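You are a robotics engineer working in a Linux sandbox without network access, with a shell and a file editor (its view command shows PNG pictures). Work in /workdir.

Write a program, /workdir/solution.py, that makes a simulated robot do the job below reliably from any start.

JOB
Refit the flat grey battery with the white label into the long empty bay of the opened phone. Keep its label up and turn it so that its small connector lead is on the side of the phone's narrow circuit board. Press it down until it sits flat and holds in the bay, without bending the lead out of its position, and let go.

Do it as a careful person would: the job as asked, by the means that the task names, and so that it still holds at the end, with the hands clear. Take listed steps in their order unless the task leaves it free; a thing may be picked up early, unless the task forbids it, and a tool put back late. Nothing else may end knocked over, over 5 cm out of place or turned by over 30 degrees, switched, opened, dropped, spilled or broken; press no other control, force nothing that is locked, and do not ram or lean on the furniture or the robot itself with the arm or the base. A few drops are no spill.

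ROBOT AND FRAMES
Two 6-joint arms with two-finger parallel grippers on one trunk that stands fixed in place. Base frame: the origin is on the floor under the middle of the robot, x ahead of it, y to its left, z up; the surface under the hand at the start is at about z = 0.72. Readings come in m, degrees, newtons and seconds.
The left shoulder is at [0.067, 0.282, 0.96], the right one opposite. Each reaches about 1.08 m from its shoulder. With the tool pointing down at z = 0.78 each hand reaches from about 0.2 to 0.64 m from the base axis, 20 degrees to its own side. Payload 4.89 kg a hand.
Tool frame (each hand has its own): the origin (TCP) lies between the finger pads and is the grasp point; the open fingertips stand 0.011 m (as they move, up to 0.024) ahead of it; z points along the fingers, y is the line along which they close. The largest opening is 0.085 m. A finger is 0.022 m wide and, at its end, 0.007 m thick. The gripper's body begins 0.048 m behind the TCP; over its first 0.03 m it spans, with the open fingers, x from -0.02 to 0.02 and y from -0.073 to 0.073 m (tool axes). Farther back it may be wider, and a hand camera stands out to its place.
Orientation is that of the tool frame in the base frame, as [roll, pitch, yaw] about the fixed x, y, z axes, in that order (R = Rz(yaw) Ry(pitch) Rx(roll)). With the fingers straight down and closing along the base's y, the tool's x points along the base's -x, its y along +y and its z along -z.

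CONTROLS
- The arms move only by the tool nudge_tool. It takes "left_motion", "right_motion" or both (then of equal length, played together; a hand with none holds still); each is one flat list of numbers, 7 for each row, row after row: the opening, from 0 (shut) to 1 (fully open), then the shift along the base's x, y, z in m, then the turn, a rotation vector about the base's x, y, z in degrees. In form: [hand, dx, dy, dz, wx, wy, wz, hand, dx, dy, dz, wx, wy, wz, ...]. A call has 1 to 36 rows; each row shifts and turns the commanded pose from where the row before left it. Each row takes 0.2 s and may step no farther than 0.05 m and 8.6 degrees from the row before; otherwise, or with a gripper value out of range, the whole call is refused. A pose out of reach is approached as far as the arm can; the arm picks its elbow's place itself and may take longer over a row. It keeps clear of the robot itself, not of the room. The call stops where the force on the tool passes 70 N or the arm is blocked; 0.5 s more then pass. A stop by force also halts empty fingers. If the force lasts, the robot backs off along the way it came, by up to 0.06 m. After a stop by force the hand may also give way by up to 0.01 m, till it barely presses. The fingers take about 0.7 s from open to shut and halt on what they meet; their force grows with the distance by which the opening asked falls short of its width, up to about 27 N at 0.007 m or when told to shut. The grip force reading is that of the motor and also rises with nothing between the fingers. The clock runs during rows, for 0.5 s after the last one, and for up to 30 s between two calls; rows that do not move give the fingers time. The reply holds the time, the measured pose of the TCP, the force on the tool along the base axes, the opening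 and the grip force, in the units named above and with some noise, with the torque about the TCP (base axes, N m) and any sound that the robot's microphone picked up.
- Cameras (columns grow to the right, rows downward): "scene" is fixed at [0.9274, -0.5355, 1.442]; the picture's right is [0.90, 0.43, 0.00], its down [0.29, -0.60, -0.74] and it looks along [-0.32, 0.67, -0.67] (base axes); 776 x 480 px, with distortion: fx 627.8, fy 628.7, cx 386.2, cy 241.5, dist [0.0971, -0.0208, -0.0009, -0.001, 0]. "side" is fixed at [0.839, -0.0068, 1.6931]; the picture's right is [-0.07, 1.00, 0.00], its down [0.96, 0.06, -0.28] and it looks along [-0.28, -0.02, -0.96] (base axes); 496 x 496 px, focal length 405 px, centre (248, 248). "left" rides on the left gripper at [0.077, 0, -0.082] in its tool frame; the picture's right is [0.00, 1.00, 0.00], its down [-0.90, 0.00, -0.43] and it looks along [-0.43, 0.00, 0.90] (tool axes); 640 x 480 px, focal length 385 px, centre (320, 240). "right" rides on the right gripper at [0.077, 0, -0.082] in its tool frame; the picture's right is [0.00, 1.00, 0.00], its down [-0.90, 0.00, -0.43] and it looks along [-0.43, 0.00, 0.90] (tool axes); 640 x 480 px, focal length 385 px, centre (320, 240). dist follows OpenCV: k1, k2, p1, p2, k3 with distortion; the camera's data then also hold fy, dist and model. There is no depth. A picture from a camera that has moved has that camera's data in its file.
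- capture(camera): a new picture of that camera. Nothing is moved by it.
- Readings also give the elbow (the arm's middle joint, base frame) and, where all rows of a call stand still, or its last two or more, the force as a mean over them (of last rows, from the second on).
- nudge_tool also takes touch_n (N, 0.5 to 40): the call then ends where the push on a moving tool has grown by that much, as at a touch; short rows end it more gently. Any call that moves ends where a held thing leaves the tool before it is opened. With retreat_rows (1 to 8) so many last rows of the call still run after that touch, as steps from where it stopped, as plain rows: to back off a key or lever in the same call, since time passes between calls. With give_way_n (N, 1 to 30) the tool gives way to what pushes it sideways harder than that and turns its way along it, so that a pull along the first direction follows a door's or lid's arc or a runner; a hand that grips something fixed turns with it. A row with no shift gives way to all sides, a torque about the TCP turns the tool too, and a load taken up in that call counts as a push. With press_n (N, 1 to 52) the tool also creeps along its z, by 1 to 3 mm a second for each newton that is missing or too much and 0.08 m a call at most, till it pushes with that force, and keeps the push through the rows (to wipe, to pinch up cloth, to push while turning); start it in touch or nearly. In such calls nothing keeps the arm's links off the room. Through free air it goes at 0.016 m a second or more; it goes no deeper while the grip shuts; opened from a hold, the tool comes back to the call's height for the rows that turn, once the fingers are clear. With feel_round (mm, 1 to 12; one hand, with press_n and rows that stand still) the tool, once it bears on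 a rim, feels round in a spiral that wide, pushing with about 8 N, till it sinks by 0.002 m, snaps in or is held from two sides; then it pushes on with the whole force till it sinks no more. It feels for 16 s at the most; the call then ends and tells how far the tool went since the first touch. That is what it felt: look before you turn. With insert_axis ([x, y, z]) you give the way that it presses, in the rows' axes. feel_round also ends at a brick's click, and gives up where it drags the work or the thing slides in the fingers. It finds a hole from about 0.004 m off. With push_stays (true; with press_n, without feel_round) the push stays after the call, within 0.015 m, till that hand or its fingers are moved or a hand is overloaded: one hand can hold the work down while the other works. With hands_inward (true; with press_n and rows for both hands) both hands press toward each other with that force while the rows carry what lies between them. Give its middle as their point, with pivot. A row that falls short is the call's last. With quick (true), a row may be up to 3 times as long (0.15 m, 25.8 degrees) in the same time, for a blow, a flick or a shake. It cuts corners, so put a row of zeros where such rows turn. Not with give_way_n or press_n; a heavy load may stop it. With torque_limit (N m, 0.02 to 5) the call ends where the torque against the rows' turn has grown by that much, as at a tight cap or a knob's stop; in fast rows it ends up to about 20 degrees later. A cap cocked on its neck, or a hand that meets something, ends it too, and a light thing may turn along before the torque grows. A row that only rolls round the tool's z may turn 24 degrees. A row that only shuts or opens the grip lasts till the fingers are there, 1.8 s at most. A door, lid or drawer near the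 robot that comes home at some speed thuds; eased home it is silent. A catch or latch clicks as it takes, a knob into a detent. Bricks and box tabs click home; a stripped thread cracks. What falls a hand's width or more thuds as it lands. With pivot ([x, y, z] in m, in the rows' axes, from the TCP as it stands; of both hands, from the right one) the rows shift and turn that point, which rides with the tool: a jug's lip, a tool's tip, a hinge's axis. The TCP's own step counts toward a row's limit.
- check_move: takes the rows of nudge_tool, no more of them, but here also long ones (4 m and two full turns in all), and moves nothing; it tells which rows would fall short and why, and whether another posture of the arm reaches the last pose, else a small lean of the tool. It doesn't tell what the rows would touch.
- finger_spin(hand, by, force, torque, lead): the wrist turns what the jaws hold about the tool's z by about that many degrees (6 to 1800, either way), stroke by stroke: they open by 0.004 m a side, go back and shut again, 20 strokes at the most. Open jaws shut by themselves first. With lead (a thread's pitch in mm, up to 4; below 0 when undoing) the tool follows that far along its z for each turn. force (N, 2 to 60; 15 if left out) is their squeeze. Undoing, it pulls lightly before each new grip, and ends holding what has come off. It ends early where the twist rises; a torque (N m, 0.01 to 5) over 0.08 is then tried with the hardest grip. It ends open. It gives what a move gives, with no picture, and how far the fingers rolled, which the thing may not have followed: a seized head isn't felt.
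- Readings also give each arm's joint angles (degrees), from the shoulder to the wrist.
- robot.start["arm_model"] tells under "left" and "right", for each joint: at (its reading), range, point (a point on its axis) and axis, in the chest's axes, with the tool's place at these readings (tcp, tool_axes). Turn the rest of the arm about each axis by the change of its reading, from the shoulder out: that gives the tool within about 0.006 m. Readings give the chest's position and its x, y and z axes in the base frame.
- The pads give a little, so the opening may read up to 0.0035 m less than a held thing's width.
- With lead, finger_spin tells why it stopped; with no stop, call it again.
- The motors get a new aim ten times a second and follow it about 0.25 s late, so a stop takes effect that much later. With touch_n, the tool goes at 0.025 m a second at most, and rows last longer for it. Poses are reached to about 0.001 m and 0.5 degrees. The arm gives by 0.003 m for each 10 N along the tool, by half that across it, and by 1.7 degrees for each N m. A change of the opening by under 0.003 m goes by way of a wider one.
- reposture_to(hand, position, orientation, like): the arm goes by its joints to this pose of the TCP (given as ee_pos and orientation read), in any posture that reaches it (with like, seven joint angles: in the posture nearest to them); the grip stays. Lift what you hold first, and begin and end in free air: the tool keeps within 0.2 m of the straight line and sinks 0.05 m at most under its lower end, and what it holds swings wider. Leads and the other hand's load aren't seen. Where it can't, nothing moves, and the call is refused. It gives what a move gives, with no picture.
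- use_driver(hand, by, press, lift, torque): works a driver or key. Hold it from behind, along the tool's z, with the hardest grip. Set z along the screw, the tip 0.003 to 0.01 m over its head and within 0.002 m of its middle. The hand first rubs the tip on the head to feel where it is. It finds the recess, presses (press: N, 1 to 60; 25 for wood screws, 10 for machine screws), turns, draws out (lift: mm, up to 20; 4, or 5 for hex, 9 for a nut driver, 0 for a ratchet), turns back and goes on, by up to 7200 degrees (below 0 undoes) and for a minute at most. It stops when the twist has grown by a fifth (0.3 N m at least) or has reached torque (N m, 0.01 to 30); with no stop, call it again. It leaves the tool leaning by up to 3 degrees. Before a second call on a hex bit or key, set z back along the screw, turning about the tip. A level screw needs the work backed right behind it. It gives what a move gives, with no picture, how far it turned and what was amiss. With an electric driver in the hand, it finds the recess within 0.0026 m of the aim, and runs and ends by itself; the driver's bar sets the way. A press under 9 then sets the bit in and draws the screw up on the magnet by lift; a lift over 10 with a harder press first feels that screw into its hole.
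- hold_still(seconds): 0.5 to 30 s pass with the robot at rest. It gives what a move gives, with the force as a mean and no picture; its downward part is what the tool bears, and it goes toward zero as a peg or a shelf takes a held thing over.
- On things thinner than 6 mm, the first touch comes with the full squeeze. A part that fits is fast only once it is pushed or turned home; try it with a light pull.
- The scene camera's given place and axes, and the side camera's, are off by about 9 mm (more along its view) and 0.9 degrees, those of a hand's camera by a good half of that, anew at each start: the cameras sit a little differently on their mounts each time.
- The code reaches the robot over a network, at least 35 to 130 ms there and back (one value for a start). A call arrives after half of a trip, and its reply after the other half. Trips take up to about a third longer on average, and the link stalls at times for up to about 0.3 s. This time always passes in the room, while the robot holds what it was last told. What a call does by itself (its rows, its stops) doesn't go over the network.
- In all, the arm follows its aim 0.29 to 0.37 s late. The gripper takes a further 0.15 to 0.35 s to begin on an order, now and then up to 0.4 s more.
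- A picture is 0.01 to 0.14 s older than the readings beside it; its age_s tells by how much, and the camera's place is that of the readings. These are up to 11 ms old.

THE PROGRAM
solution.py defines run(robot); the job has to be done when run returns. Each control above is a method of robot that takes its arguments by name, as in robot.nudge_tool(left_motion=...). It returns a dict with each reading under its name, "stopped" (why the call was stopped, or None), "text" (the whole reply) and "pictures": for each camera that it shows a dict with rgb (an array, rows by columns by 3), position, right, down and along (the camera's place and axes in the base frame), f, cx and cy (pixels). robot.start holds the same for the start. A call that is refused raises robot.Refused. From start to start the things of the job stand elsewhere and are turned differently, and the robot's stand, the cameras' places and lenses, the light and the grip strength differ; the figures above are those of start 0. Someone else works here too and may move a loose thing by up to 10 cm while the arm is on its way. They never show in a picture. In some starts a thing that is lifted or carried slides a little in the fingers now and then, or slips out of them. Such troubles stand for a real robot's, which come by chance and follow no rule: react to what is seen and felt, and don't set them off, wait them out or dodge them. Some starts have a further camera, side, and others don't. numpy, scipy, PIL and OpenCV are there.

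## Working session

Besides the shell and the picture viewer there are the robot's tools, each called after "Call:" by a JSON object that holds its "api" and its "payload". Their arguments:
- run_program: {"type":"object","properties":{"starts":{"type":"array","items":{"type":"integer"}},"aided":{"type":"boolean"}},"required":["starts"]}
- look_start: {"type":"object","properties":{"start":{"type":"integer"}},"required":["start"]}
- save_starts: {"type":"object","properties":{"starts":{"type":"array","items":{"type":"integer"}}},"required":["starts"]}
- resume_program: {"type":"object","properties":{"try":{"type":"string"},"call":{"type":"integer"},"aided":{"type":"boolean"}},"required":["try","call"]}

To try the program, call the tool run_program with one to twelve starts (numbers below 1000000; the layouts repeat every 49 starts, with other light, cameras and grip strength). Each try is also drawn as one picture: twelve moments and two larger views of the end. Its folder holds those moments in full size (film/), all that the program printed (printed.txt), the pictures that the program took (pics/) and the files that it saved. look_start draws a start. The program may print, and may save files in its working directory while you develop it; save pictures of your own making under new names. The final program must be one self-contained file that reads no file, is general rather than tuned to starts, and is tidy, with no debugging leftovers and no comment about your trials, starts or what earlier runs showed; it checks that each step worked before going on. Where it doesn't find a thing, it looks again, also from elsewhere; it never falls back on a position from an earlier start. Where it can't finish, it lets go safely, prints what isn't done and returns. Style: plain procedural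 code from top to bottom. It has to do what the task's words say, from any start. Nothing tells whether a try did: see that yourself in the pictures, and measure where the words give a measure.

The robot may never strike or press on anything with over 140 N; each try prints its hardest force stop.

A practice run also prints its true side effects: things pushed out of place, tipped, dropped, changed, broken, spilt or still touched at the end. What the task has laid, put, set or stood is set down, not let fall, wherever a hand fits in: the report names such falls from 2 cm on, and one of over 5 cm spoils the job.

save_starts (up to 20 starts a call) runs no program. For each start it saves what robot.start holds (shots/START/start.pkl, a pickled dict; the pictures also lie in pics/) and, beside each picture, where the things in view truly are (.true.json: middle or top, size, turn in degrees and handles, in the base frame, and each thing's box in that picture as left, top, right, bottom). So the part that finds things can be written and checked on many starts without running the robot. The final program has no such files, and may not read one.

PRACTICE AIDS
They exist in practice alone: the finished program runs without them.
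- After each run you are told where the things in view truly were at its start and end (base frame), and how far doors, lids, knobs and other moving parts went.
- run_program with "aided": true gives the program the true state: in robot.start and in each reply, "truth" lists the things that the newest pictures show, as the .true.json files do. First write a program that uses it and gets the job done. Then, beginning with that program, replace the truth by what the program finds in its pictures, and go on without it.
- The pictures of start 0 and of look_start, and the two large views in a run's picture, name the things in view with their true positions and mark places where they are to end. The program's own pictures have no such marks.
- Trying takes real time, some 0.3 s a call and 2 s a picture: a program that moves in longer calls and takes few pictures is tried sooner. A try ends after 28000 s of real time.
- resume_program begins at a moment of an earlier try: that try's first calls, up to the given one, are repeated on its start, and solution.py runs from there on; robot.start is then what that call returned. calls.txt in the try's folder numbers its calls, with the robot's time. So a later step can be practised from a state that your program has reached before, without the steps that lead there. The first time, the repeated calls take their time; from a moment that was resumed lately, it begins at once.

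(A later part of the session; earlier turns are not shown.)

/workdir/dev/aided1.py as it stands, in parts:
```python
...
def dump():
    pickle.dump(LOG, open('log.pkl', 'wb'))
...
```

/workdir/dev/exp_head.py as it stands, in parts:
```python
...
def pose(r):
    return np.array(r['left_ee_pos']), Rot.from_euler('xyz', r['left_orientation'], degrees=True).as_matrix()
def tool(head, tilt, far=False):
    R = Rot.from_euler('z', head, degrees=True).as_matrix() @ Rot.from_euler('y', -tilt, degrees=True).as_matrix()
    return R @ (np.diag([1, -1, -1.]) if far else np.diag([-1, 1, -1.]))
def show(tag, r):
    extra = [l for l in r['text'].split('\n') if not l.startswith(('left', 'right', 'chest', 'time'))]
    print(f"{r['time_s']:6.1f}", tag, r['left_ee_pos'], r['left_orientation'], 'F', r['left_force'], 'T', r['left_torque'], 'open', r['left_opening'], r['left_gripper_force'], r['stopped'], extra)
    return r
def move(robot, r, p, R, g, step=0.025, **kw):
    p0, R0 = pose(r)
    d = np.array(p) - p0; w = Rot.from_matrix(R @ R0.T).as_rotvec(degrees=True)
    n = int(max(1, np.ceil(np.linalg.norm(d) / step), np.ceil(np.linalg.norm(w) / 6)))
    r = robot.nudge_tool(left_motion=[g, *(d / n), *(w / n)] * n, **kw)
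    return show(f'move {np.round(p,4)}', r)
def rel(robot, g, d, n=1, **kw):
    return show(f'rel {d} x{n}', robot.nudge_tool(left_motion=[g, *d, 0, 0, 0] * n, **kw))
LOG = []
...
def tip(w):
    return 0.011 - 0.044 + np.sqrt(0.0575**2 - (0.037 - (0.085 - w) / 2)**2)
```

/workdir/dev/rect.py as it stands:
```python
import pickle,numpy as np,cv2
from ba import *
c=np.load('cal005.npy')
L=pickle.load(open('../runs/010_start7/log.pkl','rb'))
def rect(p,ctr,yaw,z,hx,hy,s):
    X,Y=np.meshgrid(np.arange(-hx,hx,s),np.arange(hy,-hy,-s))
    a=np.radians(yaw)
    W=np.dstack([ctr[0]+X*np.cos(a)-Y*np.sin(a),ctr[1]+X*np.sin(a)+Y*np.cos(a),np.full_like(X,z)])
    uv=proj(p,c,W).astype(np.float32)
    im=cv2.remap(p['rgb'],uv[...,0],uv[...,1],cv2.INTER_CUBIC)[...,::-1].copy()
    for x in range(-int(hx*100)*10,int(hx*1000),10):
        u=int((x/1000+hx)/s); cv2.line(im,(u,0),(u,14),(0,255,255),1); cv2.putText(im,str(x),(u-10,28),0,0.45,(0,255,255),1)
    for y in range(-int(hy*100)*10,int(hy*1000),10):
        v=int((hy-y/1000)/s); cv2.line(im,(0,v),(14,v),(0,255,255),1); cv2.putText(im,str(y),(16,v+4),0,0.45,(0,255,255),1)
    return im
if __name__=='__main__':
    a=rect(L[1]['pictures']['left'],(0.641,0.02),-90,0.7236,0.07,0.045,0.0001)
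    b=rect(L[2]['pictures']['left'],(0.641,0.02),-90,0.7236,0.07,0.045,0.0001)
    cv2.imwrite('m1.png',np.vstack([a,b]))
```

View /workdir/dev/m1.png

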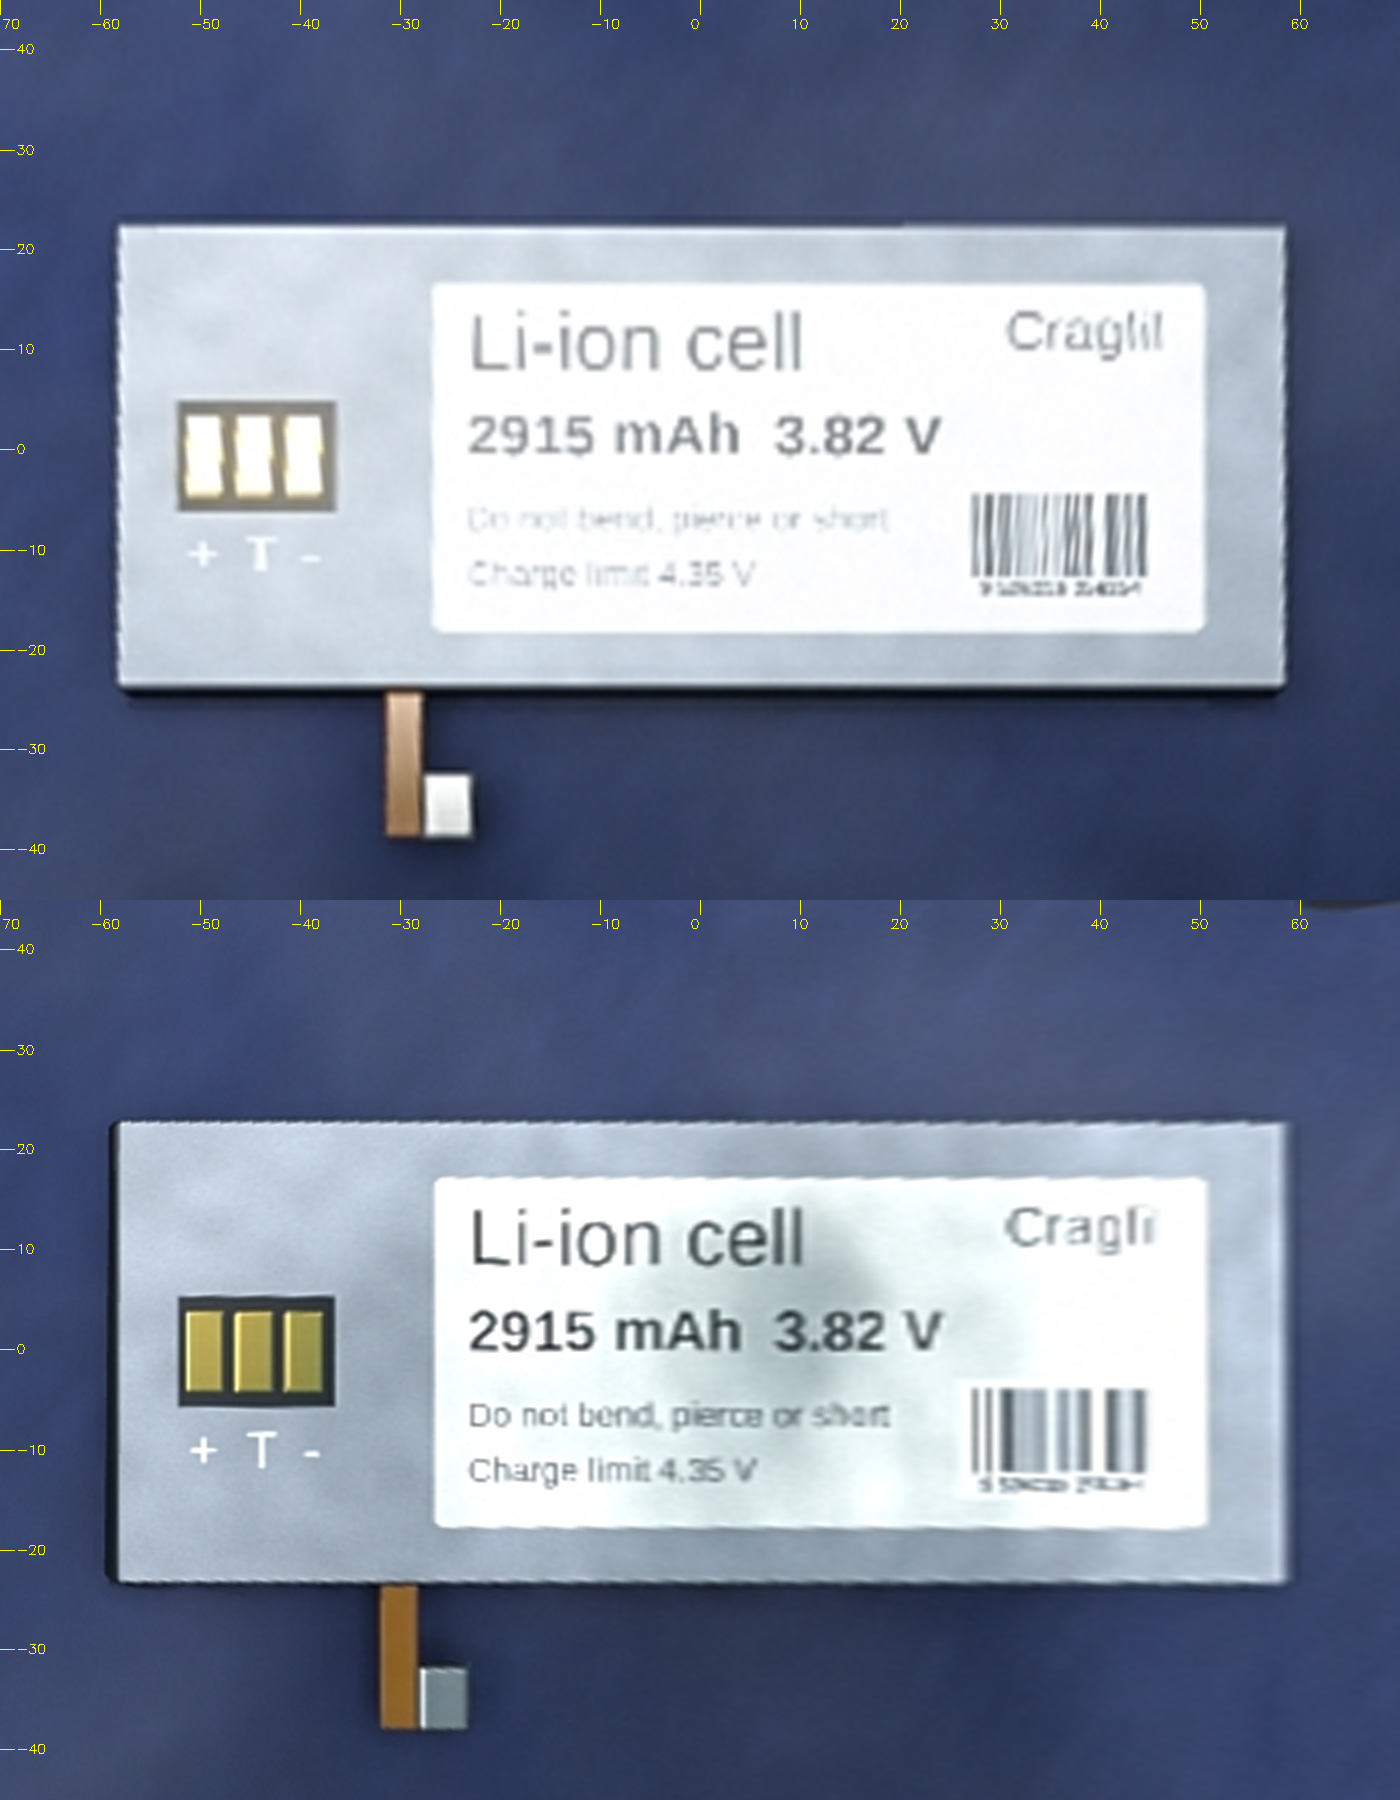

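```bash
cd /workdir/dev; cat > rect2.py <<'EOF'
import rect
from rect import *
L=pickle.load(open('../runs/005_start7/log.pkl','rb'))
for i,l in enumerate(L):
    for k,p in l['pictures'].items(): print(i,k,np.round(p['position'],3),np.round(p['along'],2))
EOF
python rect2.py
```

```text
0 left [0.663 0.02  0.961] [ 0.43 -0.   -0.9 ]
1 left [0.702 0.021 0.862] [ 0.43 -0.   -0.9 ]
2 scene [ 1.196 -0.215  1.456] [-0.59  0.16 -0.79]
3 side [ 0.442 -0.022  1.579] [ 0.4   0.04 -0.92]
4 left [0.754 0.019 0.882] [ 0.1   0.   -0.99]
5 left [0.808 0.022 0.863] [ 0.42 -0.   -0.91]
6 left [0.784 0.019 0.819] [ 0.72  0.   -0.69]
7 scene [ 1.196 -0.215  1.456] [-0.59  0.16 -0.79]
8 scene [ 1.196 -0.215  1.456] [-0.59  0.16 -0.79]
9 scene [ 1.196 -0.215  1.456] [-0.59  0.16 -0.79]
10 left [0.785 0.02  0.903] [-0.1  0.  -1. ]
11 left [0.903 0.022 0.892] [-0.1  -0.01 -1.  ]
12 scene [ 1.196 -0.215  1.456] [-0.59  0.16 -0.79]
13 left [0.904 0.02  0.858] [-0.1  0.  -1. ]
```

```bash
cd /workdir/dev; cat > rect2.py <<'EOF'
import rect as rc, numpy as np, pickle, cv2
L=pickle.load(open('../runs/005_start7/log.pkl','rb'))
a=rc.rect(L[5]['pictures']['left'],(0.894,0.017),0,0.7245,0.085,0.045,0.0001)
b=rc.rect(L[13]['pictures']['left'],(0.894,0.017),0,0.7245,0.085,0.045,0.0001)
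cv2.imwrite('m1.png',np.vstack([a,b]))
EOF
python rect2.py
```

```text
(no output)
```

View /workdir/dev/m1.png

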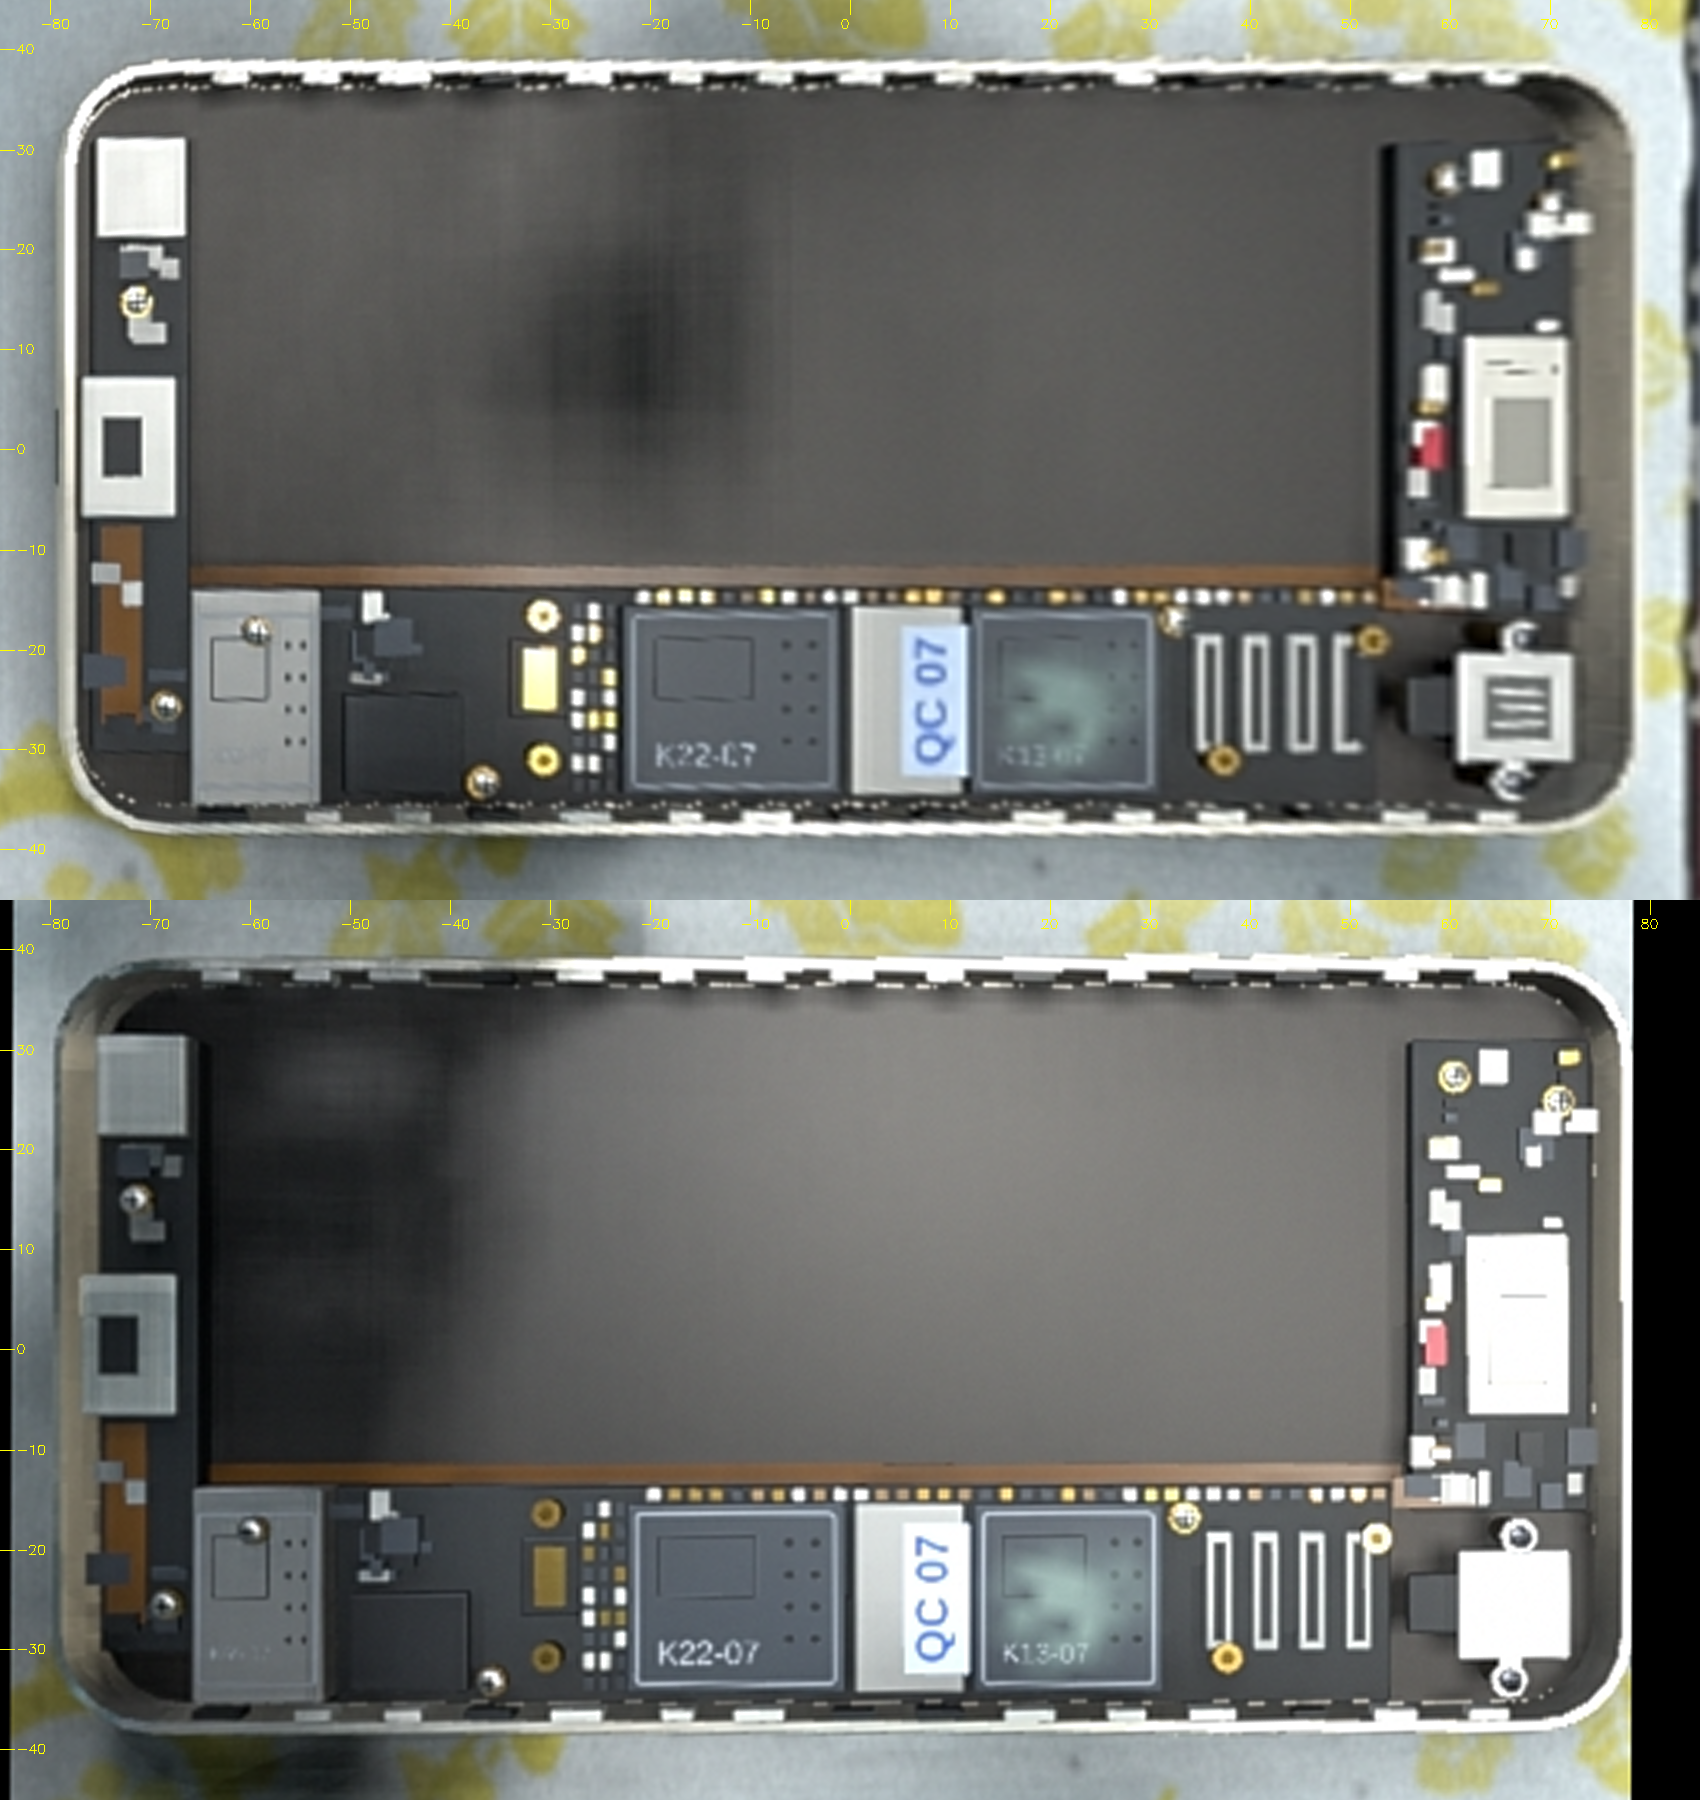

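```bash
cd /workdir/dev; cat > vis.py <<'EOF'
import cv2
import numpy as np
from scipy.optimize import least_squares
from scipy.spatial.transform import Rotation

TABLE = 0.72
# x0, x1, y0, y1, z, sign
BATTERY_FACES = [
    (-59.0, 59.0, -23.3, 23.3, 3.6, 1),
    (-27.0, 51.0, -17.6, 17.6, 3.6, 1),
    (-52.9, -36.9, -5.6, 5.6, 3.6, -1),
    (27.3, 45.0, -12.3, -3.9, 3.6, -1),
]
PHONE_FACES = [
    (-78.2, 78.2, -38.0, 38.0, 7.0, -1),
    (-76.0, -67.0, 21.7, 31.6, 4.5, 1),
    (-77.5, -68.0, -6.7, 7.3, 5.0, 1),
    (-75.5, -71.5, -2.8, 3.1, 5.0, -1),
    (-66.5, -53.3, -35.9, -14.2, 4.7, 1),
    (-32.5, -29.0, -26.4, -20.2, 3.5, 1),
    (-22.5, -1.0, -35.0, -15.9, 3.7, 1),
    (0.5, 11.5, -34.9, -15.8, 4.2, 1),
    (12.7, 31.0, -34.9, -15.9, 4.2, 1),
    (35.5, 38.2, -30.4, -18.7, 3.5, 1),
    (40.2, 42.9, -30.4, -18.7, 3.5, 1),
    (44.9, 47.6, -30.4, -18.7, 3.5, 1),
    (61.5, 73.0, -31.7, -20.5, 5.0, 1),
    (62.3, 73.0, -6.9, 11.3, 5.0, 1),
]


def edge_points(faces, ids=False):
    points, normals, tag = [], [], []
    for k, (x0, x1, y0, y1, z, sign) in enumerate(faces):
        corners = np.array([(x0, y0, z), (x1, y0, z), (x1, y1, z), (x0, y1, z)])
        for e, (a, b) in enumerate(zip(corners, np.roll(corners, -1, axis=0))):
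            length = np.linalg.norm(b - a)
            inward = np.cross((0, 0, 1), b - a) / length
            for t in np.linspace(0.15, 0.85, int(2 + np.sqrt(4 * length))):
                points.append(a + t * (b - a))
                normals.append(sign * inward)
                tag.append((k, e))
    if ids: return np.array(tag)
    return np.array(points) / 1000, np.array(normals)


def turn(degrees):
    return Rotation.from_euler('z', degrees, degrees=True).as_matrix()


def yaw_of(R):
    return np.degrees(np.arctan2(R[1, 0], R[0, 0]))


def project(pic, points):
    q = (points - pic['position']) @ np.array([pic['right'], pic['down'], pic['along']]).T
    return q[..., :2] / np.maximum(q[..., 2:], 1e-3) * pic['f'] + (pic['cx'], pic['cy'])


def shade(pic):
    return np.log(pic['rgb'].astype(np.float32).mean(axis=2) + 30)


def sample(image, uv):
    uv = uv.astype(np.float32)
    return cv2.remap(image, uv[..., 0], uv[..., 1], cv2.INTER_LINEAR, borderMode=cv2.BORDER_REPLICATE)


def inside(pic, uv):
    rows, cols = pic['rgb'].shape[:2]
    return np.all((uv > 3) & (uv < (cols - 4, rows - 4)), axis=-1)


def top_view(pic, centre, half, z, step):
    ticks = np.arange(-half, half, step / 2) - step / 4
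    X, Y = np.meshgrid(centre[0] + ticks, centre[1] + ticks)
    uv = project(pic, np.dstack([X, Y, np.full_like(X, z)]))
    view = cv2.GaussianBlur(sample(shade(pic), uv), (0, 0), 1.5)
    slope = np.dstack(np.gradient(view)[::-1]) * inside(pic, uv)[..., None]
    return cv2.resize(slope, None, fx=0.5, fy=0.5, interpolation=cv2.INTER_AREA)


def candidates(pic, model, centre, half, heights, yaws, count=4, step=0.002):
    points, normals = model
    size = int(np.abs(points).max() * 1.15 / step) + 1
    half = half + size * step
    found = []
    for z in heights:
        slope = top_view(pic, centre, half, z + points[:, 2].mean(), step)
        field = slope / np.sqrt((slope ** 2).sum(axis=2, keepdims=True) + 0.02 ** 2)
        for yaw in yaws:
            cells = np.rint(points @ turn(yaw)[:2].T / step).astype(int) + size
            template = np.zeros((2 * size + 1, 2 * size + 1, 2), np.float32)
            np.add.at(template, (cells[:, 1], cells[:, 0]), normals @ turn(yaw)[:2].T)
            _, score, _, at = cv2.minMaxLoc(cv2.matchTemplate(field, template, cv2.TM_CCORR))
            xy = centre[:2] - half + (np.array(at) + size) * step
            found.append((score / len(points), np.r_[xy, z], yaw))
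    found.sort(key=lambda c: -c[0])
    kept = []
    for score, p, yaw in found:
        if all(np.linalg.norm(p - q) > 0.015 or abs((yaw - w + 180) % 360 - 180) > 15 for _, q, w in kept):
            kept.append((score, p, yaw))
    return kept[:count]


def match_edges(pic, image, points, normals, reach):
    offsets = np.linspace(-reach, reach, 33)
    uv = project(pic, points)
    along = project(pic, points + 0.001 * np.cross(normals, (0, 0, 1))) - uv
    across = along[:, ::-1] * (1, -1) / np.linalg.norm(along, axis=1, keepdims=True)
    scale = ((project(pic, points + 0.001 * normals) - uv) * across).sum(axis=1)
    across *= np.sign(scale)[:, None]
    steps = offsets * np.maximum(np.abs(scale), 1.5)[:, None]
    line = uv[:, None] + steps[..., None] * across[:, None]
    rise = sample(image, line + across[:, None]) - sample(image, line - across[:, None])
    best = np.argmax(np.sqrt(np.maximum(rise, 0)) * (1 - 0.5 * (offsets / reach) ** 2), axis=1)
    rows = np.arange(len(uv))
    peak = rise[rows, best]
    near = np.abs(steps - steps[rows, best][:, None]) < 2
    weight = np.maximum(rise - 0.6 * peak[:, None], 0) * near + 1e-9
    shift = (weight * steps).sum(axis=1) / weight.sum(axis=1)
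    good = (peak > 0.05) & (best > 0) & (best < len(offsets) - 1) & inside(pic, uv)
    return uv + shift[:, None] * across, across, good, np.abs(shift)


def fit(pic, model, p, R, lean=1.0):
    points, normals = model
    image = cv2.GaussianBlur(shade(pic), (0, 0), 0.7)
    x = np.zeros(6)
    def posed(x):
        return p + x[:3] / 1000, Rotation.from_rotvec(x[3:], degrees=True).as_matrix() @ R
    for reach in (3.5, 2.5, 1.5, 1.5, 1.2):
        q, S = posed(x)
        seen, across, good, miss = match_edges(pic, image, q + points @ S.T, normals @ S.T, reach)
        if good.sum() < 20:
            return 0, q, S
        def errors(x):
            q, S = posed(x)
            e = ((project(pic, q + points[good] @ S.T) - seen[good]) * across[good]).sum(axis=1)
            e = np.sign(e) * np.sqrt(np.log1p((e / (0.5 * reach)) ** 2))
            return np.r_[0.4 * e, x[2] / 6, x[3:5] / lean]
        x = least_squares(errors, x, method='lm', max_nfev=100).x
    q, S = posed(x)
    seen, across, good, miss = match_edges(pic, image, q + points @ S.T, normals @ S.T, 1.5)
    return np.mean(good & (miss < 1.0)), q, S


def locate(pic, model, centre, half, heights, yaws, lean=1.0):
    fits = [fit(pic, model, p, turn(yaw), lean) + (s,) for s, p, yaw in candidates(pic, model, centre, half, heights, yaws)]
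    return sorted(fits, key=lambda f: -f[0])

BATTERY = edge_points(BATTERY_FACES)
PHONE = edge_points(PHONE_FACES)
EOF
cat > t1.py <<'EOF'
import pickle,sys,time
from vis import *
np.set_printoptions(suppress=True,precision=1,linewidth=200)
print(len(BATTERY[0]),len(PHONE[0]))
for run in sys.argv[1:]:
    L=pickle.load(open(f'../runs/{run}/log.pkl','rb'))
    T={}
    for i,l in enumerate(L):
        T.update({t['name']:t for t in l.get('truth',[])})
        if 'left' not in l['pictures']: continue
        pic=l['pictures']['left']
        for name,M in (('phone battery',BATTERY),('opened phone',PHONE)):
            t0=time.time()
            F=locate(pic,M,np.array([0.8,0.02]),0.22,[0.72],np.arange(0,360,4))
            s,p,R,cs=F[0]
            t=T.get(name)
            print(run,i,name[:8],'%.2f (%.2f)'%(s,cs),['%.2f (%.2f)'%(f[0],f[3]) for f in F[1:3]],p*1000,'%.1f'%yaw_of(R),np.degrees(R[2,:2]), '| err',None if t is None else ((p-np.r_[t['centre'][:2],t['foot_top_z'][0]])*1000,round((yaw_of(R)-t['yaw']+180)%360-180,1)),'%.1fs'%(time.time()-t0))
EOF
python t1.py 008_start38 008_start39
```

```text
210 508
008_start38 0 phone ba 0.80 (0.47) ['0.39 (0.40)', '0.28 (0.44)'] [818.6  65.8 729. ] -89.1 [-0.5  0.4] | err None 0.6s
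008_start38 0 opened p 0.74 (0.44) ['0.31 (0.29)', '0.25 (0.25)'] [956.2  36.3 720.6] -172.9 [-0.7  0.2] | err (array([11.2, -2.7,  0.6]), np.float64(0.1)) 0.6s
008_start38 1 phone ba 0.33 (0.44) ['0.30 (0.43)', '0.29 (0.42)'] [900.9 213.5 717.8] 61.9 [0.2 0.1] | err (array([ 80.9, 143.5,  -2.2]), np.float64(151.9)) 0.6s
008_start38 1 opened p 0.46 (0.37) ['0.20 (0.25)', '0.17 (0.25)'] [951.8  36.  724.2] -172.6 [-0.7  0.4] | err (array([ 6.8, -3. ,  4.2]), np.float64(0.4)) 0.7s
008_start38 2 phone ba 0.28 (0.40) ['0.26 (0.37)', '0.24 (0.35)'] [986.9 -22.7 718.7] 179.4 [0.4 0.2] | err (array([166.9, -92.7,  -1.3]), np.float64(-90.6)) 0.6s
008_start38 2 opened p 0.45 (0.36) ['0.25 (0.23)', '0.18 (0.26)'] [949.2  34.4 726.1] -172.9 [1.8 0.5] | err (array([ 4.2, -4.6,  6.1]), np.float64(0.1)) 0.7s
008_start38 3 phone ba 0.27 (0.44) ['0.22 (0.38)', '0.21 (0.43)'] [982.1 -26.1 723.1] -173.1 [ 0.9 -0.2] | err (array([162.1, -96.1,   3.1]), np.float64(-83.1)) 0.6s
008_start38 3 opened p 0.46 (0.32) ['0.22 (0.22)', '0.21 (0.24)'] [942.7  34.4 725. ] -172.3 [2.9 0. ] | err (array([-2.3, -4.6,  5. ]), np.float64(0.7)) 0.8s
008_start38 4 phone ba 0.84 (0.63) ['0.36 (0.43)', '0.27 (0.42)'] [815.6  67.3 728.4] -89.6 [ 0.3 -0.2] | err (array([-4.4, -2.7,  8.4]), np.float64(0.4)) 0.5s
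008_start38 4 opened p 0.47 (0.27) ['0.22 (0.28)', '0.20 (0.25)'] [944.7  32.9 721.4] -173.4 [1.1 1.1] | err (array([-0.3, -6.1,  1.4]), np.float64(-0.4)) 0.6s
008_start38 5 phone ba 0.83 (0.56) ['0.20 (0.39)', '0.17 (0.41)'] [825.4  68.2 728.6] -89.5 [-0.   0.1] | err (array([ 5.4, -1.8,  8.6]), np.float64(0.5)) 0.6s
008_start38 5 opened p 0.50 (0.36) ['0.23 (0.23)', '0.23 (0.23)'] [952.1  38.5 727.6] -172.7 [-0.3  0.2] | err (array([ 7.1, -0.5,  7.6]), np.float64(0.3)) 0.6s
008_start38 6 phone ba 0.81 (0.45) ['0.20 (0.39)', '0.18 (0.40)'] [821.1  65.  728.8] -89.4 [-0.1  0.2] | err (array([ 1.1, -5. ,  8.8]), np.float64(0.6)) 0.6s
008_start38 6 opened p 0.38 (0.26) ['0.18 (0.24)', '0.15 (0.24)'] [949.4  34.3 726.4] -172.6 [-0.   0.2] | err (array([ 4.4, -4.7,  6.4]), np.float64(0.4)) 0.7s
008_start38 7 phone ba 0.41 (0.51) ['0.36 (0.43)', '0.28 (0.39)'] [707.   68.4 722.1] -89.2 [-1.9  0.9] | err (array([ 5. , -1.6,  2.1]), np.float64(0.8)) 0.6s
008_start38 7 opened p 0.19 (0.22) ['0.18 (0.18)', '0.11 (0.19)'] [719.7 108.  718. ] -89.7 [-0.7 -0.1] | err (array([-225.3,   69. ,   -2. ]), np.float64(83.3)) 0.7s
008_start38 8 phone ba 0.97 (0.65) ['0.36 (0.44)', '0.21 (0.41)'] [702.   65.4 728.9] -89.6 [0.3 0.2] | err (array([ 1. , -4.6,  8.9]), np.float64(0.4)) 0.6s
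008_start38 8 opened p 0.13 (0.18) ['0.13 (0.20)', '0.09 (0.19)'] [776.4 201.2 718.7] 29.0 [ 0.4 -0.1] | err (array([-168.6,  162.2,   -1.3]), np.float64(-158.0)) 0.7s
008_start39 0 phone ba 0.72 (0.51) ['0.38 (0.40)', '0.30 (0.41)'] [775.6  16.9 713. ] -89.0 [-0.4  0.3] | err (array([ 5.6, -3.1, -7. ]), np.float64(1.0)) 0.5s
008_start39 0 opened p 0.67 (0.40) ['0.28 (0.26)', '0.16 (0.25)'] [919.7   6.7 706.6] 14.5 [ 0.6 -0.1] | err (array([ 14.7,  -3.3, -13.4]), np.float64(0.5)) 0.7s
008_start39 1 phone ba 0.79 (0.44) ['0.28 (0.43)', '0.25 (0.39)'] [775.   16.9 710.5] -89.4 [-0.3  0.2] | err (array([ 5. , -3.1, -9.5]), np.float64(0.6)) 0.6s
008_start39 1 opened p 0.72 (0.34) ['0.21 (0.30)', '0.19 (0.24)'] [914.    7.1 708.7] 14.5 [ 0.4 -0.1] | err (array([  9. ,  -2.9, -11.3]), np.float64(0.5)) 0.7s
008_start39 2 phone ba 0.30 (0.38) ['0.24 (0.39)', '0.20 (0.39)'] [913.7 -26.5 718.4] -166.4 [ 0.3 -0.2] | err (array([143.7, -46.5,  -1.6]), np.float64(-76.4)) 0.6s
008_start39 2 opened p 0.39 (0.34) ['0.20 (0.24)', '0.14 (0.21)'] [905.2   9.6 721.3] 13.2 [-1.3 -2.3] | err (array([ 0.2, -0.4,  1.3]), np.float64(-0.8)) 0.7s
008_start39 3 phone ba 0.24 (0.35) ['0.20 (0.38)', '0.19 (0.36)'] [913.1 -28.7 722.8] -162.5 [-0.   0.4] | err (array([143.1, -48.7,   2.8]), np.float64(-72.5)) 0.6s
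008_start39 3 opened p 0.34 (0.35) ['0.17 (0.23)', '0.14 (0.22)'] [907.    9.2 717.8] 13.1 [ 0.2 -1.5] | err (array([ 2. , -0.8, -2.2]), np.float64(-0.9)) 0.7s
008_start39 4 phone ba 0.76 (0.38) ['0.16 (0.39)', '0.16 (0.38)'] [768.5  14.2 710.6] -89.6 [-0.1 -0.1] | err (array([-1.5, -5.8, -9.4]), np.float64(0.4)) 0.6s
008_start39 4 opened p 0.46 (0.26) ['0.19 (0.23)', '0.19 (0.23)'] [902.9   7.7 715.4] 15.4 [1.3 2. ] | err (array([-2.1, -2.3, -4.6]), np.float64(1.4)) 0.7s
008_start39 5 phone ba 0.80 (0.50) ['0.21 (0.37)', '0.19 (0.37)'] [775.1  23.7 710.3] -89.7 [0.1 0.3] | err (array([ 5.1,  3.7, -9.7]), np.float64(0.3)) 0.6s
008_start39 5 opened p 0.58 (0.31) ['0.17 (0.21)', '0.15 (0.23)'] [912.4  14.6 712.8] 14.5 [2.7 1.2] | err (array([ 7.4,  4.6, -7.2]), np.float64(0.5)) 0.7s
008_start39 6 phone ba 0.51 (0.48) ['0.26 (0.41)', '0.19 (0.36)'] [770.8  20.1 718. ] -89.2 [-0.5 -2.1] | err (array([ 0.8,  0.1, -2. ]), np.float64(0.8)) 0.6s
008_start39 6 opened p 0.43 (0.25) ['0.15 (0.24)', '0.12 (0.22)'] [912.1   7.4 711.1] 14.3 [0.8 0.4] | err (array([ 7.1, -2.6, -8.9]), np.float64(0.3)) 0.7s
008_start39 7 phone ba 0.80 (0.61) ['0.27 (0.39)', '0.19 (0.35)'] [657.2  16.8 710.8] -89.7 [0.4 0.3] | err (array([ 4.2, -3.2, -9.2]), np.float64(0.3)) 0.6s
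008_start39 7 opened p 0.16 (0.18) ['0.14 (0.18)', '0.12 (0.19)'] [630.7  -4.5 722.6] 86.7 [ 1.2 -0.3] | err (array([-274.3,  -14.5,    2.6]), np.float64(72.7)) 0.6s
008_start39 8 phone ba 0.95 (0.66) ['0.59 (0.51)', '0.53 (0.41)'] [657.3  17.5 710.4] -89.5 [0.1 0.7] | err (array([ 5.3, -2.5, -9.6]), np.float64(0.5)) 0.5s
008_start39 8 opened p 0.14 (0.21) ['0.12 (0.19)', '0.11 (0.21)'] [691.5  41.3 719. ] -93.5 [-0.2 -0.3] | err (array([-213.5,   31.3,   -1. ]), np.float64(-107.5)) 0.8s
```

```bash
cd /workdir/dev; cat > model_ba.py <<'EOF'
import pickle,sys,time
from vis import *
from scipy.sparse import lil_matrix
np.set_printoptions(suppress=True,precision=2,linewidth=200)
def corr(pic,c):
    A=np.array([pic['right'],pic['down'],pic['along']]).T
    B=A@Rotation.from_rotvec(c[3:],degrees=True).as_matrix()
    return dict(pic,position=pic['position']+A@c[:3]/1000,right=B[:,0],down=B[:,1],along=B[:,2])
runs={'005_start7':(list(range(14)),[0,1,4,10]),'008_start38':(list(range(7)),[0,1,4,5,6]),'008_start39':(list(range(7)),[0,1,4,5,6]),'008_start4':(list(range(7)),[0,1,4,5,6])}
V=[];C={};O={}
for run,(pi,bi) in runs.items():
    L=pickle.load(open(f'../runs/{run}/log.pkl','rb'))
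    T={}
    for l in L[:7][::-1]: T.update({t['name']:t for t in l.get('truth',[])})
    c=np.zeros(6)
    pic=L[0]['pictures']['left']
    for k in range(2):
        s,p,R,_=locate(corr(pic,c),BATTERY,np.array(T['phone battery']['centre']),0.03,[0.71,0.72,0.73],[-90])[0]
        c[:3]+=np.array([pic['right'],pic['down'],pic['along']])@(np.r_[T['phone battery']['centre'][:2],0.72]-p)*1000
    C[run]=c; print(run,c,s)
    for k,(name,idx) in enumerate((('phone battery',bi),('opened phone',pi))):
        O[run,k]=np.r_[np.array(T[name]['centre'][:2])*1000,T[name]['yaw']]
        for i in idx:
            if 'left' in L[i]['pictures']: V.append((run,k,i,L[i]['pictures']['left']))
O0={k:v.copy() for k,v in O.items()}
F=[np.array(BATTERY_FACES),np.array(PHONE_FACES)]; F0=[f.copy() for f in F]
IDS=[edge_points(f,True) for f in F]; BASE=[edge_points(f) for f in F]
def pts(k,f):
    P=BASE[k][0].copy(); d=(f-F0[k])/1000; a,e=IDS[k].T
    P[:,2]+=d[a,4]
    for edge,(col,ax) in enumerate(((2,1),(1,0),(3,1),(0,0))):
        m=e==edge; P[m,ax]+=d[a[m],col]
    return P
def pack(): return np.concatenate([C[r] for r in C]+[O[k] for k in O]+[f[:,:5].ravel() for f in F])
def unpack(x):
    i=0;c={};o={};f=[]
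    for r in C: c[r]=x[i:i+6];i+=6
    for k in O: o[k]=x[i:i+3];i+=3
    for g in F0:
        h=g.copy(); h[:,:5]=x[i:i+5*len(g)].reshape(-1,5); i+=5*len(g); f.append(h)
    return c,o,f
for it in range(5):
    M=[]
    for run,k,i,pic in V:
        pc=corr(pic,C[run]); P=pts(k,F[k]); N=BASE[k][1]
        p=np.r_[O[run,k][:2]/1000,0.72];R=turn(O[run,k][2])
        if it<2:
            _,p,R=locate(pc,(P,N),p,0.012,[0.72],[O[run,k][2]])[0][:3] if 0 else (0,)+locate(pc,(P,N),p,0.012,[0.72],[O[run,k][2]])[0][1:3]
        image=cv2.GaussianBlur(shade(pc),(0,0),0.7)
        seen,across,good,miss=match_edges(pc,image,p+P@R.T,N@R.T,1.5)
        M.append((run,k,pic,seen[good],across[good],good))
        if it==4: print(run,k,i,'%.2f %.2f'%(good.mean(),np.mean(good&(miss<1))),'%.2f'%np.median(miss[good]))
    def res(x):
        c,o,f=unpack(x); P=[pts(k,f[k]) for k in (0,1)]; out=[]
        for run,k,pic,seen,across,good in M:
            W=np.r_[o[run,k][:2]/1000,0.72]+P[k][good]@turn(o[run,k][2]).T
            e=((project(corr(pic,c[run]),W)-seen)*across).sum(1)
            out.append(np.sign(e)*np.sqrt(np.log1p((e/0.7)**2)))
        for k in o: out.append((o[k]-O0[k])/0.3*3)
        for k in (0,1): out.append(((f[k]-F0[k])[:,:5]/0.5).ravel())
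        b=f[0]; ph=f[1]
        out.append(30*np.array([b[0,0]+b[0,1],b[0,2]+b[0,3],*(b[:,4]-3.6),ph[0,0]+ph[0,1],ph[0,2]+ph[0,3]]))
        return np.concatenate(out)
    r=least_squares(res,pack(),max_nfev=12); C,O,F=unpack(r.x); print(it,r.cost,len(r.fun))
for r in C: print(r,C[r])
for k in O: print(k,O[k]-O0[k])
for k in (0,1):
    print(F[k]); a,e=IDS[k].T
    G=np.array([m[5] for m in M if m[1]==k]).mean(0)
    print(np.array([[G[(a==j)&(e==q)].mean() for q in (3,1,0,2)] for j in range(len(F[k]))]))
pickle.dump((C,O,F),open('ba.pkl','wb'))
EOF
time python model_ba.py
```

```text
005_start7 [-0.29 -4.84  3.67  0.    0.    0.  ] 0.7714285714285715
008_start38 [ 4.31 -3.99  8.86  0.    0.    0.  ] 0.8
008_start39 [ 3.16 -0.56 -9.41  0.    0.    0.  ] 0.7285714285714285
008_start4 [ 5.86 -1.25 -1.43  0.    0.    0.  ] 0.8238095238095238
0 3080.605147016786 15577
1 3283.72736921729 15656
2 3265.9618472042 15651
3 3280.8049438099956 15653
005_start7 0 0 0.87 0.82 0.25
005_start7 0 1 0.88 0.85 0.29
005_start7 0 4 0.97 0.92 0.32
005_start7 0 10 0.99 0.98 0.16
005_start7 1 0 0.97 0.91 0.28
005_start7 1 1 0.51 0.42 0.45
005_start7 1 4 0.36 0.33 0.35
005_start7 1 5 0.97 0.87 0.25
005_start7 1 6 0.93 0.72 0.46
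005_start7 1 10 0.40 0.37 0.24
005_start7 1 11 0.98 0.79 0.50
005_start7 1 13 0.94 0.70 0.66
008_start38 0 0 0.83 0.79 0.30
008_start38 0 1 0.60 0.57 0.32
008_start38 0 4 0.91 0.88 0.27
008_start38 0 5 0.88 0.87 0.11
008_start38 0 6 0.88 0.85 0.42
008_start38 1 0 0.93 0.76 0.42
008_start38 1 1 0.66 0.59 0.29
008_start38 1 2 0.98 0.91 0.31
008_start38 1 3 0.99 0.89 0.39
008_start38 1 4 0.84 0.75 0.30
008_start38 1 5 0.72 0.66 0.24
008_start38 1 6 0.56 0.49 0.28
008_start39 0 0 0.84 0.79 0.41
008_start39 0 1 0.86 0.83 0.22
008_start39 0 4 0.85 0.82 0.22
008_start39 0 5 0.85 0.85 0.14
008_start39 0 6 0.86 0.83 0.23
008_start39 1 0 0.91 0.72 0.47
008_start39 1 1 0.93 0.82 0.46
008_start39 1 2 0.96 0.92 0.29
008_start39 1 3 0.97 0.91 0.26
008_start39 1 4 0.74 0.63 0.41
008_start39 1 5 0.91 0.84 0.29
008_start39 1 6 0.54 0.50 0.47
008_start4 0 0 0.89 0.81 0.30
008_start4 0 1 0.90 0.88 0.16
008_start4 0 4 0.94 0.93 0.32
008_start4 0 5 0.90 0.90 0.12
008_start4 0 6 0.91 0.89 0.43
008_start4 1 0 0.95 0.83 0.29
008_start4 1 1 0.84 0.79 0.17
008_start4 1 2 0.98 0.92 0.22
008_start4 1 3 0.97 0.87 0.25
008_start4 1 4 0.69 0.62 0.26
008_start4 1 5 0.87 0.79 0.24
008_start4 1 6 0.69 0.63 0.30
4 3287.346393918854 15651
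005_start7 [-0.9  -2.64  4.4   0.61  0.2  -0.11]
008_start38 [ 5.6  -4.47  8.79 -0.06 -0.03  0.43]
008_start39 [  3.15  -0.06 -10.74   0.22   0.12   0.38]
008_start4 [ 3.99 -3.09  0.52 -0.27  0.22  0.12]
('005_start7', 0) [-0.73  0.4  -0.04]
('005_start7', 1) [-0.47  0.33  0.08]
('008_start38', 0) [0.14 0.35 0.02]
('008_start38', 1) [ 0.38  0.42 -0.07]
('008_start39', 0) [-0.93  0.5   0.03]
('008_start39', 1) [-0.37  0.6   0.17]
('008_start4', 0) [-0.42 -0.37 -0.04]
('008_start4', 1) [-0.09 -0.38  0.48]
[[-58.5   58.45 -23.08  22.97   3.53   1.  ]
 [-27.11  50.5  -17.52  17.63   3.6    1.  ]
 [-53.07 -36.82  -5.47   5.72   3.61  -1.  ]
 [ 26.97  44.76 -11.69  -3.65   3.59  -1.  ]]
[[0.73 0.88 1.   0.34]
 [0.94 0.99 0.97 0.95]
 [0.97 0.99 0.85 1.  ]
 [1.   1.   0.93 0.96]]
[[-77.21  77.11 -36.89  36.92   6.4   -1.  ]
 [-75.15 -66.12  21.18  31.14   4.89   1.  ]
 [-78.24 -67.07  -6.96   7.16   4.71   1.  ]
 [-74.55 -70.87  -2.81   2.9    5.19  -1.  ]
 [-65.65 -52.59 -35.89 -14.41   4.55   1.  ]
 [-31.89 -28.51 -26.65 -20.32   3.45   1.  ]
 [-21.86  -0.54 -34.68 -16.35   4.4    1.  ]
 [  0.93  12.54 -34.93 -15.98   4.52   1.  ]
 [ 13.61  31.83 -34.66 -16.27   4.42   1.  ]
 [ 36.15  39.01 -31.11 -18.94   3.23   1.  ]
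 [ 40.95  43.73 -31.21 -18.9    3.24   1.  ]
 [ 45.66  48.46 -31.15 -18.91   3.27   1.  ]
 [ 61.18  72.71 -31.59 -20.45   5.12   1.  ]
 [ 62.29  72.63  -7.2   11.17   4.89   1.  ]]
[[0.82 0.72 0.84 0.83]
 [0.87 0.86 0.87 0.86]
 [0.88 0.9  0.91 0.89]
 [0.86 0.9  0.87 0.88]
 [0.93 0.93 0.91 0.93]
 [0.94 0.93 0.94 0.92]
 [0.87 0.57 0.82 0.86]
 [0.91 0.85 0.91 0.88]
 [0.26 0.78 0.79 0.79]
 [0.8  0.78 0.77 0.74]
 [0.79 0.76 0.79 0.77]
 [0.77 0.78 0.74 0.77]
 [0.77 0.72 0.75 0.72]
 [0.82 0.79 0.78 0.81]]
real	0m36.812s
user	0m49.494s
sys	0m0.462s
```

```bash
cd /workdir; sed -n 30,40p runs/010_start7/calls.txt; cat dev/exp_head.py - > solution.py <<'EOF'
def hold(robot): return show('hold', robot.hold_still(seconds=0.5))
def st(T):
    b, p = T['phone battery'], T['opened phone']
    print('   B', b['centre'], b['yaw'], b['tilt'], b['foot_top_z'], 'P', p['centre'], p['yaw'], 'rel', np.round((np.array(b['centre']) - p['centre'])[:2] * 1000), T.get('phone battery lead', {}).get('now'))
def look(robot, r):
    c = robot.capture(camera='left'); c = dict(c); c['r'] = r; LOG.append(c)
    T = {t['name']: t for t in c['truth']}; st(T); return T
def run(robot):
    r = hold(robot)
    for dx in (0.0, 0.05, 0.08, 0.2):
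        c = robot.check_move(left_motion=[1, dx, 0, 0, 0, 0, 0]); print({k: v for k, v in c.items() if k not in ('pictures', 'truth')})
    g = 0.04 / 0.085
    r = rel(robot, g, [0.004, -0.004, -0.0025]); r = hold(robot); look(robot, r)
    g = 0.054 / 0.085
    r = rel(robot, g, [0, 0, 0]); look(robot, r)
    r = rel(robot, g, [0, 0, 0.01], 3); r = rel(robot, 0, [0, 0, 0]); T = look(robot, r)
    b = np.array(T['phone battery']['centre']); ph = np.array(T['opened phone']['centre'])
    R = tool(0, 22); low = R @ [0.011, 0, tip(0)]
    r = move(robot, r, np.r_[b[:2], 0.735] - low, R, 0)
    r = rel(robot, 0, [0, 0, -0.001], 14, touch_n=1.5); look(robot, r)
    print('low', (pose(r)[0] + low))
    d = (ph + [-0.0043, 0.012, 0] - b) * [1, 1, 0]
    r = rel(robot, 0, d / 3, 3, press_n=2); look(robot, r)
    print('low', (pose(r)[0] + low))
    r = rel(robot, 0, [0, 0, 0.01], 3); look(robot, r)
    dump()
EOF
```

```text
30 42.5 s capture
31 43.5 s nudge_tool
32 44.6 s hold_still
33 44.7 s capture
34 46.6 s nudge_tool
35 46.8 s capture
36 48.6 s nudge_tool
37 48.7 s capture
38 50.0 s nudge_tool
39 51.2 s hold_still
40 51.3 s capture
```

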